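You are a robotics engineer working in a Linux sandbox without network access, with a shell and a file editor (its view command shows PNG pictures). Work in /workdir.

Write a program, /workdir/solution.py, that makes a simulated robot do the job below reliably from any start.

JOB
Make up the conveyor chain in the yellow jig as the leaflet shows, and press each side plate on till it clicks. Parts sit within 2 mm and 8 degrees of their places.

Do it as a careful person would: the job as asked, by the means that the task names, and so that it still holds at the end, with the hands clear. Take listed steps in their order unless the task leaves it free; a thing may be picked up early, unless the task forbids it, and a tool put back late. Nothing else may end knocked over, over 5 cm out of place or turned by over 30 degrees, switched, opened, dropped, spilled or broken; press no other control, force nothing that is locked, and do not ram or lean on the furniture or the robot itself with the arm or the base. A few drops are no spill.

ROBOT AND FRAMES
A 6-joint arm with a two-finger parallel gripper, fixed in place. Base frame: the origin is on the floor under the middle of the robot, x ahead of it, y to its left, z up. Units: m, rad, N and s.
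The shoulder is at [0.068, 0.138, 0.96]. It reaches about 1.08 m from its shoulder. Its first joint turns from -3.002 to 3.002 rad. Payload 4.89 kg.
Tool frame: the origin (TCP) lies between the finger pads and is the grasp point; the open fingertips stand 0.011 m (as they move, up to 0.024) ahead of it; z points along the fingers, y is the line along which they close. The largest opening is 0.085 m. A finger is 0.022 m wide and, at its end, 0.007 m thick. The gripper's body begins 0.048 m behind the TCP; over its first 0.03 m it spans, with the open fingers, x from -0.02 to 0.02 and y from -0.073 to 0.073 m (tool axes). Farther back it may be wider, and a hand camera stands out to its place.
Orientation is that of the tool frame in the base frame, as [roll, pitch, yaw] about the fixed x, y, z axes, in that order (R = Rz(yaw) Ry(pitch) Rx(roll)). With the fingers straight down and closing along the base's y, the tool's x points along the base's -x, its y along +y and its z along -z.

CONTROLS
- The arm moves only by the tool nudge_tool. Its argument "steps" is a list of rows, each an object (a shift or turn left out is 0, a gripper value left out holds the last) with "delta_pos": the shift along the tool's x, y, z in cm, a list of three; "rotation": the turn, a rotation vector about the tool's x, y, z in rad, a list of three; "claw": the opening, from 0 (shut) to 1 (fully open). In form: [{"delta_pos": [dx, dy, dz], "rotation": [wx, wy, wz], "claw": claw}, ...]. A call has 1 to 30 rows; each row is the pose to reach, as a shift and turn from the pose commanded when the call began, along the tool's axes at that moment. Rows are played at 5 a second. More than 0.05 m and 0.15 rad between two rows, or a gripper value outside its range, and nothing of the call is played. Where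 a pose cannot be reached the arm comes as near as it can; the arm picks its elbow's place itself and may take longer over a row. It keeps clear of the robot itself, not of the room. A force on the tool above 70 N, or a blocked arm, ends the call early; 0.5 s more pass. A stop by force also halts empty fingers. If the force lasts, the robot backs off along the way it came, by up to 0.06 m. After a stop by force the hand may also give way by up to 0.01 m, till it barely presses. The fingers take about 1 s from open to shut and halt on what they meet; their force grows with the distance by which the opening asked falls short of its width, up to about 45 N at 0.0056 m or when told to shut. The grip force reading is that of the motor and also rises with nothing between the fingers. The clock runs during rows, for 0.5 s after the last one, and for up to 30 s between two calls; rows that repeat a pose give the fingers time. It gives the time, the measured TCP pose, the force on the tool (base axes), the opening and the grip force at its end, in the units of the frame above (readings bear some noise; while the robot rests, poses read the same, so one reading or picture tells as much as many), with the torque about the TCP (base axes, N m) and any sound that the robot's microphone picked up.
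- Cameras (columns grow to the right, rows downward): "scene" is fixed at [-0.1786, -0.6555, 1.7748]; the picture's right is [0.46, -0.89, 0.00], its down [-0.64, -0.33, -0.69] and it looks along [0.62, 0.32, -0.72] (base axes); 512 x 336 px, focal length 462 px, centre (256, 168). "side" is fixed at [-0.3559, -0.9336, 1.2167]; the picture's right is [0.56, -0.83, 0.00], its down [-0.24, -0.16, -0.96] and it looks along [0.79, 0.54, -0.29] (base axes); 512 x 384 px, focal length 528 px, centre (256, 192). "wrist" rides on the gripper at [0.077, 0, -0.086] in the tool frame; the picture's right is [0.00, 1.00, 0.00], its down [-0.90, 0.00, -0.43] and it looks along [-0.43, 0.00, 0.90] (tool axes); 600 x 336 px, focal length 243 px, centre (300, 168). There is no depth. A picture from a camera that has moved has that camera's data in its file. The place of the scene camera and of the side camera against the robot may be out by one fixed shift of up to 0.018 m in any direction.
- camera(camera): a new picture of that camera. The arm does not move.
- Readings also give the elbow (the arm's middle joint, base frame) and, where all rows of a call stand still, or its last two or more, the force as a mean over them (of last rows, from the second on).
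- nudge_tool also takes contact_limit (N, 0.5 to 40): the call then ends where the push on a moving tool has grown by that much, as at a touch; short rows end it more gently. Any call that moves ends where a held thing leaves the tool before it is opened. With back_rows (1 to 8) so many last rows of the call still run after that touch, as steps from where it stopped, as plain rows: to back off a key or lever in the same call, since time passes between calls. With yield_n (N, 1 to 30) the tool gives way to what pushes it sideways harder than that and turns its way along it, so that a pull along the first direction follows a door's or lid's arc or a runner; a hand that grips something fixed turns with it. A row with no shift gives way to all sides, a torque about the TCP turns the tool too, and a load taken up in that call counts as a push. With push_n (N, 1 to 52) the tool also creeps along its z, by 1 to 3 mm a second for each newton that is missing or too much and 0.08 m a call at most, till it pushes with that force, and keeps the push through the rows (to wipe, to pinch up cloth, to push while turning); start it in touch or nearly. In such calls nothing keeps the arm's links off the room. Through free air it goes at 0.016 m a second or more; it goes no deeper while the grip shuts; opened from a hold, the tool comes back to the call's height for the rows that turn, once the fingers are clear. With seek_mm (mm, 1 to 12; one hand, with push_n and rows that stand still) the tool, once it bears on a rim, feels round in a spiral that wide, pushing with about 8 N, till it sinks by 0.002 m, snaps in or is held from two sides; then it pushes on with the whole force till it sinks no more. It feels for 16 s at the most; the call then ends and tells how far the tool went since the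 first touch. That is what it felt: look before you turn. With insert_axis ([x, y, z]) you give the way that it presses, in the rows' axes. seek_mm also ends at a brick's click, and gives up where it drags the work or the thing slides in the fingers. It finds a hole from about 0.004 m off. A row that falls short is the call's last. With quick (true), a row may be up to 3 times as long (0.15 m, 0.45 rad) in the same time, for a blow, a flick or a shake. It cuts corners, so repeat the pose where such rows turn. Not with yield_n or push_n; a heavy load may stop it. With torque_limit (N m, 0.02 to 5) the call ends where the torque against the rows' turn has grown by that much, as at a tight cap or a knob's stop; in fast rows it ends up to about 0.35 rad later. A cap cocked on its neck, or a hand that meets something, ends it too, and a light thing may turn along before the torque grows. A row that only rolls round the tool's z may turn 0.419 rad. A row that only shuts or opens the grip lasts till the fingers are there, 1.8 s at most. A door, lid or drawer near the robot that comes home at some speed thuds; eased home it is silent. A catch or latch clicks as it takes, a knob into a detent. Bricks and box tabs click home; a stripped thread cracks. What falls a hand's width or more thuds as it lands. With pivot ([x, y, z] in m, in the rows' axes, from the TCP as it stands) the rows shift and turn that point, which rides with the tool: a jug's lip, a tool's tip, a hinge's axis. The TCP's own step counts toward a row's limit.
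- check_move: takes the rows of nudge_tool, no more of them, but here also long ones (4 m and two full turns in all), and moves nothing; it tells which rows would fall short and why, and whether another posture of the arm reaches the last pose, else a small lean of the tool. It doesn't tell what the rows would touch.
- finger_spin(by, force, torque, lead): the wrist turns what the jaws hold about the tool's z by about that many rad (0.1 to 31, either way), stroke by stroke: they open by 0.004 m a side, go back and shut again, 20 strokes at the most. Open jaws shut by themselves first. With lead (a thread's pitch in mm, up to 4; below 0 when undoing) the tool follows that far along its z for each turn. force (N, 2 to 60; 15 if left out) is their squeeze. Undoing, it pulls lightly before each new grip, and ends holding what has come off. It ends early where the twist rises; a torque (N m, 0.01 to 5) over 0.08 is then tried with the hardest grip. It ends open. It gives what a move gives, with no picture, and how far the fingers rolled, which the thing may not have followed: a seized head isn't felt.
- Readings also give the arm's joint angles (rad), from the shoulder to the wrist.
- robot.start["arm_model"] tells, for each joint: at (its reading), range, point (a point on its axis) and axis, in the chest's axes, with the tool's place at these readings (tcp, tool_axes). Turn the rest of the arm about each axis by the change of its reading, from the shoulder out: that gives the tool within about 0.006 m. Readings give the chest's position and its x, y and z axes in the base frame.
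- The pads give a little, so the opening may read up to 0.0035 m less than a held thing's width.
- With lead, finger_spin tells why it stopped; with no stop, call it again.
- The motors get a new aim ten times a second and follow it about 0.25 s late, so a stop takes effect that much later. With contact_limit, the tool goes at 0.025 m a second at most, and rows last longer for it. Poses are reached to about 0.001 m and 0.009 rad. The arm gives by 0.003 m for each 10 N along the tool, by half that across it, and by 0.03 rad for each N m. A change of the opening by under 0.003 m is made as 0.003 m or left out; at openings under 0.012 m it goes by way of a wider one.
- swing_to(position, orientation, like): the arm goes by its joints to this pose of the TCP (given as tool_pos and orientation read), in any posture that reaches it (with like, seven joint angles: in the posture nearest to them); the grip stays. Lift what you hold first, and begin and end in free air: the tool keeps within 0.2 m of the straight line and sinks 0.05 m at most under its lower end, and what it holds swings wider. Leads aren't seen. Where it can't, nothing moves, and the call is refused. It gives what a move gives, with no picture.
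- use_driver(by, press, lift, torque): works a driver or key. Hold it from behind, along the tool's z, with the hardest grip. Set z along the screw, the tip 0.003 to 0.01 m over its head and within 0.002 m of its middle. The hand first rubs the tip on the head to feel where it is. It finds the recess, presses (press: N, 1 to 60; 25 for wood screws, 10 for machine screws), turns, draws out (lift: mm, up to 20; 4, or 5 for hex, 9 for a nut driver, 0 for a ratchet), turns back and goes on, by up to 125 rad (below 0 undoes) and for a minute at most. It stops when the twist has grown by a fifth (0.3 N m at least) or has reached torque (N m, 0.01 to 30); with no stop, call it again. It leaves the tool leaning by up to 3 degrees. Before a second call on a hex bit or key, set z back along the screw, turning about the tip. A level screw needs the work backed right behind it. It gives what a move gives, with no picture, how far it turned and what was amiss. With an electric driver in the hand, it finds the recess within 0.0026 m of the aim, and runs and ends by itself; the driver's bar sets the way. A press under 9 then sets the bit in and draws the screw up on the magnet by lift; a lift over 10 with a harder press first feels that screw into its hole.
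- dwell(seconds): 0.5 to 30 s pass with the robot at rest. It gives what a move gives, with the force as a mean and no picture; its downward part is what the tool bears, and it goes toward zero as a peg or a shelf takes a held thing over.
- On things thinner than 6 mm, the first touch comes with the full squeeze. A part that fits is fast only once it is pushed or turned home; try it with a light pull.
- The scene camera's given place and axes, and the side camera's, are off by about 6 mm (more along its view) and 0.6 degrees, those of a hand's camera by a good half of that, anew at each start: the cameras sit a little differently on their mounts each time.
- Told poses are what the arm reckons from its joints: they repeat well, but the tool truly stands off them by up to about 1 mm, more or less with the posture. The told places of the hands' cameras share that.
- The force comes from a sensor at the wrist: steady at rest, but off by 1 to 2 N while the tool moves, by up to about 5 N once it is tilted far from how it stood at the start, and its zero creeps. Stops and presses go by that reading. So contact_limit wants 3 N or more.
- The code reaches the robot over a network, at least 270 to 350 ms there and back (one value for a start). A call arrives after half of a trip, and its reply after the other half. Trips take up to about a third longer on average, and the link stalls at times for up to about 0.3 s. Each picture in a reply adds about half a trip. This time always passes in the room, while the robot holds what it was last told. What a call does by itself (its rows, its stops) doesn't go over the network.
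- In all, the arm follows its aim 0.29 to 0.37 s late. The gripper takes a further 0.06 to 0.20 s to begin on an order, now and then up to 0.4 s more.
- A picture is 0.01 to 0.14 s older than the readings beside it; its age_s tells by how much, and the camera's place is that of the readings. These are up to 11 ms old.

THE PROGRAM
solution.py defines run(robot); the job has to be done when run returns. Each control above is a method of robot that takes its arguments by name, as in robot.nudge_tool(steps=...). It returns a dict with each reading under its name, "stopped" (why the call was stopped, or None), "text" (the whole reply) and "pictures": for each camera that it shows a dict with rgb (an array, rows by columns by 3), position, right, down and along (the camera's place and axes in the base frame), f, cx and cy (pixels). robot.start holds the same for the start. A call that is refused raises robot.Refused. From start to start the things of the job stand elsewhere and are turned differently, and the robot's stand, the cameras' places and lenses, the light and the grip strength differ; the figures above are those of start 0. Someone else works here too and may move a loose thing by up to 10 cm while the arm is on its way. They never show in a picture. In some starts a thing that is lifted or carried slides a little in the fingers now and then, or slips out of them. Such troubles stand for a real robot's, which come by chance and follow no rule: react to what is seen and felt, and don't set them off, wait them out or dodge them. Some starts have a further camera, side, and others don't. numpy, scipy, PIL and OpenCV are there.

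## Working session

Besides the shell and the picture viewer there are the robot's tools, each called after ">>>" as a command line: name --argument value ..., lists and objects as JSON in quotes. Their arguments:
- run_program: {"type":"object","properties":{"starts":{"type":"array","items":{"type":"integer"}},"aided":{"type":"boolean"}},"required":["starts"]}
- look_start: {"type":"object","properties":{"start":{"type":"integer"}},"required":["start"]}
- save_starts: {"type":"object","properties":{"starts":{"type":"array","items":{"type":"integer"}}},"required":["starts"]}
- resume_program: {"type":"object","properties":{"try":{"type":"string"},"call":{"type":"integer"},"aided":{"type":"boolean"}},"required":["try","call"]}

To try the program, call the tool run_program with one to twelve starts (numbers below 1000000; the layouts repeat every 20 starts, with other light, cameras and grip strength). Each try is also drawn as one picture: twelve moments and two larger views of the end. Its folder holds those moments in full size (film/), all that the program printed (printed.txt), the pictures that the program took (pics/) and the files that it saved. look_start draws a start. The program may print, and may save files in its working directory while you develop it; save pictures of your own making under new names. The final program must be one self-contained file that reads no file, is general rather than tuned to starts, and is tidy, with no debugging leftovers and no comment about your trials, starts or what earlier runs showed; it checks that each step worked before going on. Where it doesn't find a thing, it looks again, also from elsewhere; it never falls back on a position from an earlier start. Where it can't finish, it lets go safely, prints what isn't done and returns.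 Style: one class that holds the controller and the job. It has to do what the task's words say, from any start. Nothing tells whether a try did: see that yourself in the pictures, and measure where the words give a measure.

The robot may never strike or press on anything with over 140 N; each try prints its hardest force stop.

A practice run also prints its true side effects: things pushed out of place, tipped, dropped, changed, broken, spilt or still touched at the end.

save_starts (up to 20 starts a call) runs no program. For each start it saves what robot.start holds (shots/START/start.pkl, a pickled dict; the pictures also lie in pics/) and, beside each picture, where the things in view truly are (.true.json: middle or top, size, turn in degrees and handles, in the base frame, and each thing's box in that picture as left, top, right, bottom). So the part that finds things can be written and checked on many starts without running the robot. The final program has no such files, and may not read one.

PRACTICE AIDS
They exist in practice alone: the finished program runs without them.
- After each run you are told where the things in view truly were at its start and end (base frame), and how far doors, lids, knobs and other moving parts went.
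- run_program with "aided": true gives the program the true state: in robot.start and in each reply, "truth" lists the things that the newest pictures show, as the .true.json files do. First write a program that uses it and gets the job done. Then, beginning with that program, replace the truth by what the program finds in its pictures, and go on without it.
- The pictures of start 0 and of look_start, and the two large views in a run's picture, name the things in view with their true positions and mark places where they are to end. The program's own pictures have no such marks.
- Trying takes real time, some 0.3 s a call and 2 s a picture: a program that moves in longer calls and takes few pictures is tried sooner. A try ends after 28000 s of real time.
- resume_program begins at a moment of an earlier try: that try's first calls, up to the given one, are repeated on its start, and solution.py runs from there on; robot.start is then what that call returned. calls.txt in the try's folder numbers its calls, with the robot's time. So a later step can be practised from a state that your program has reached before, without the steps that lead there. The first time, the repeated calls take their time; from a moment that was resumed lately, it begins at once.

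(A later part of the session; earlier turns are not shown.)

View /workdir/dev/a.png

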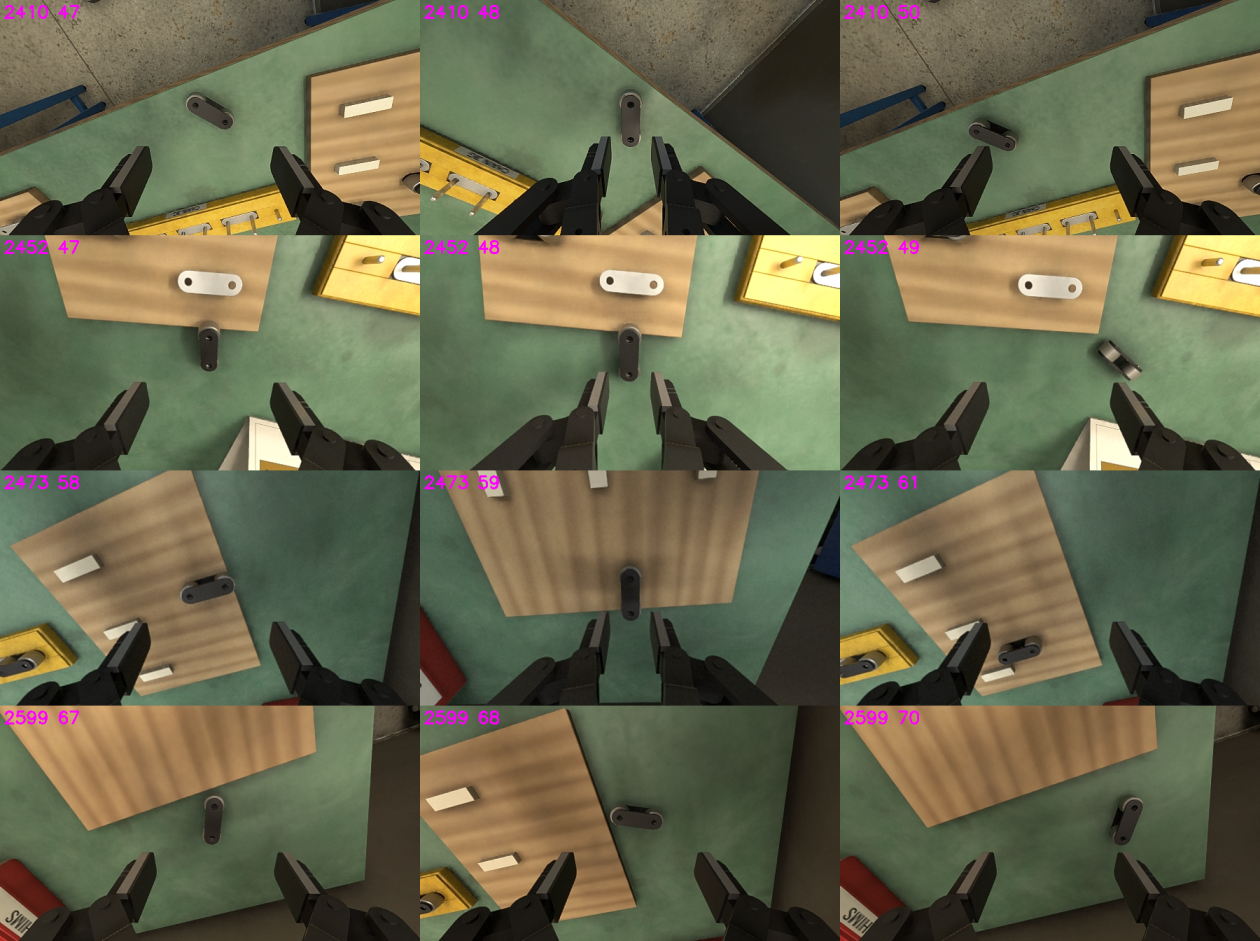

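View /workdir/dev/b.png

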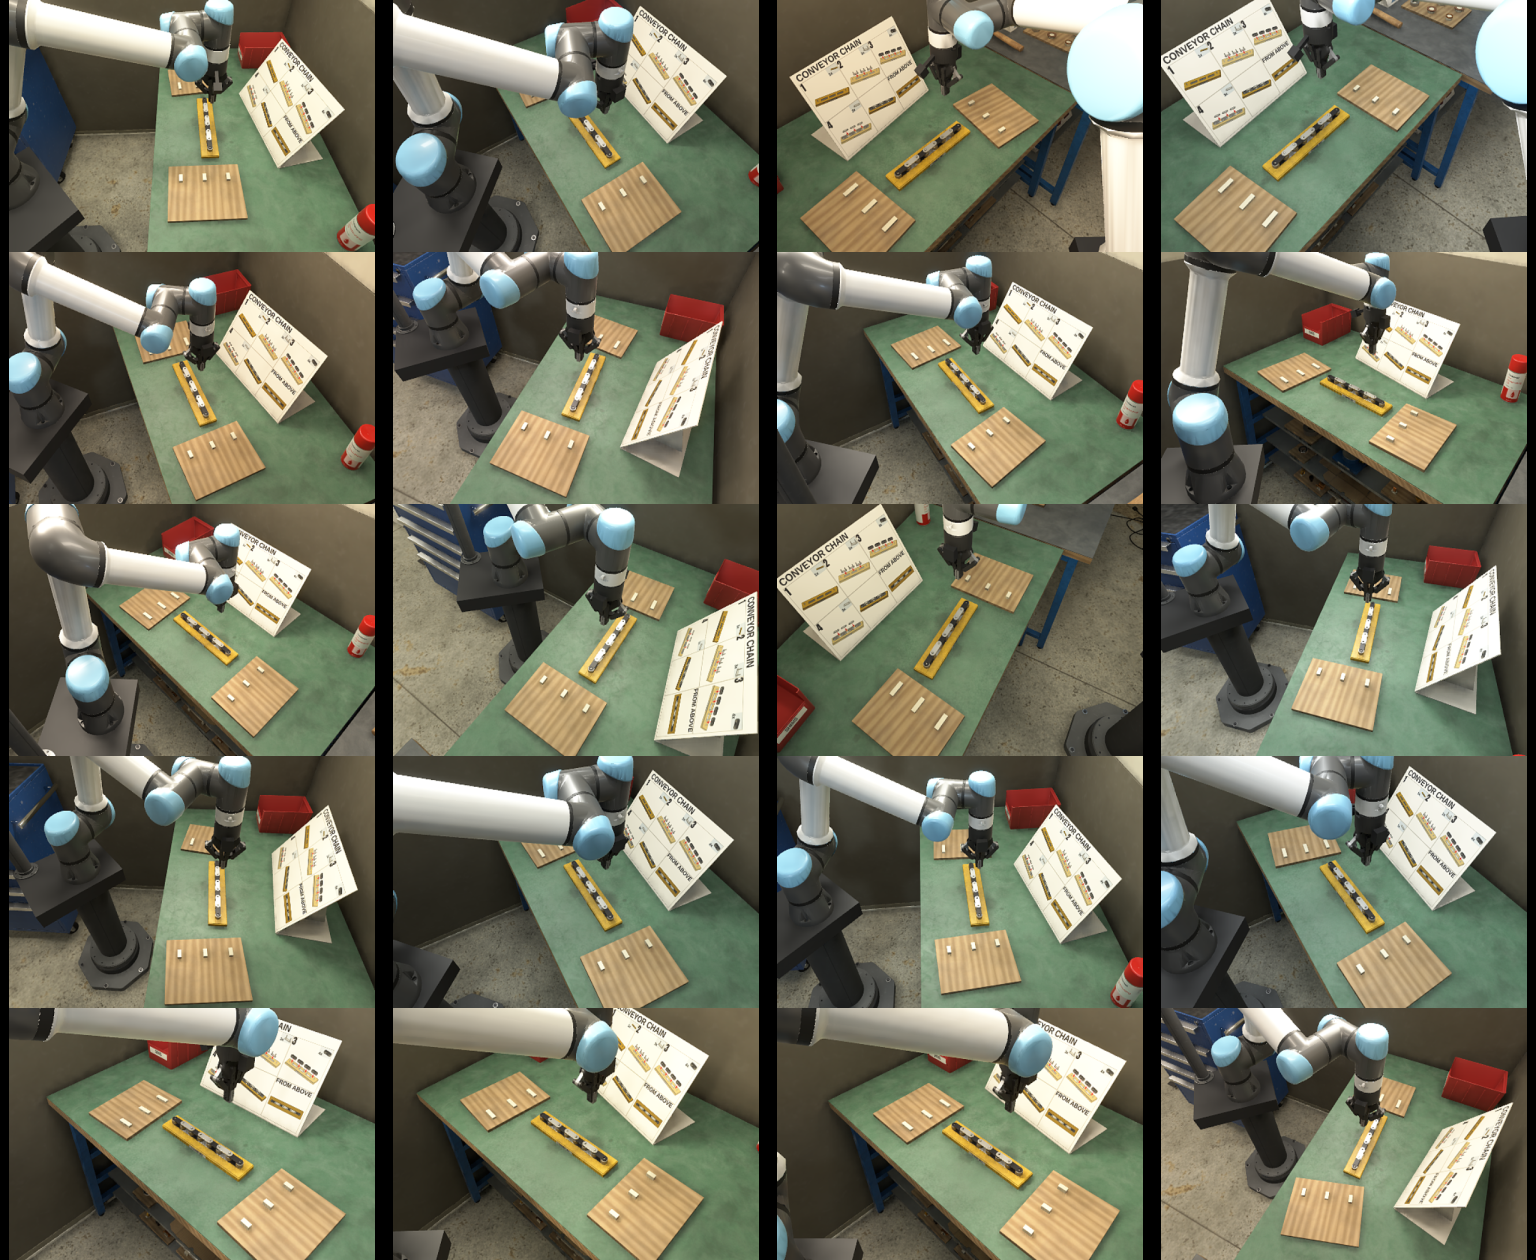

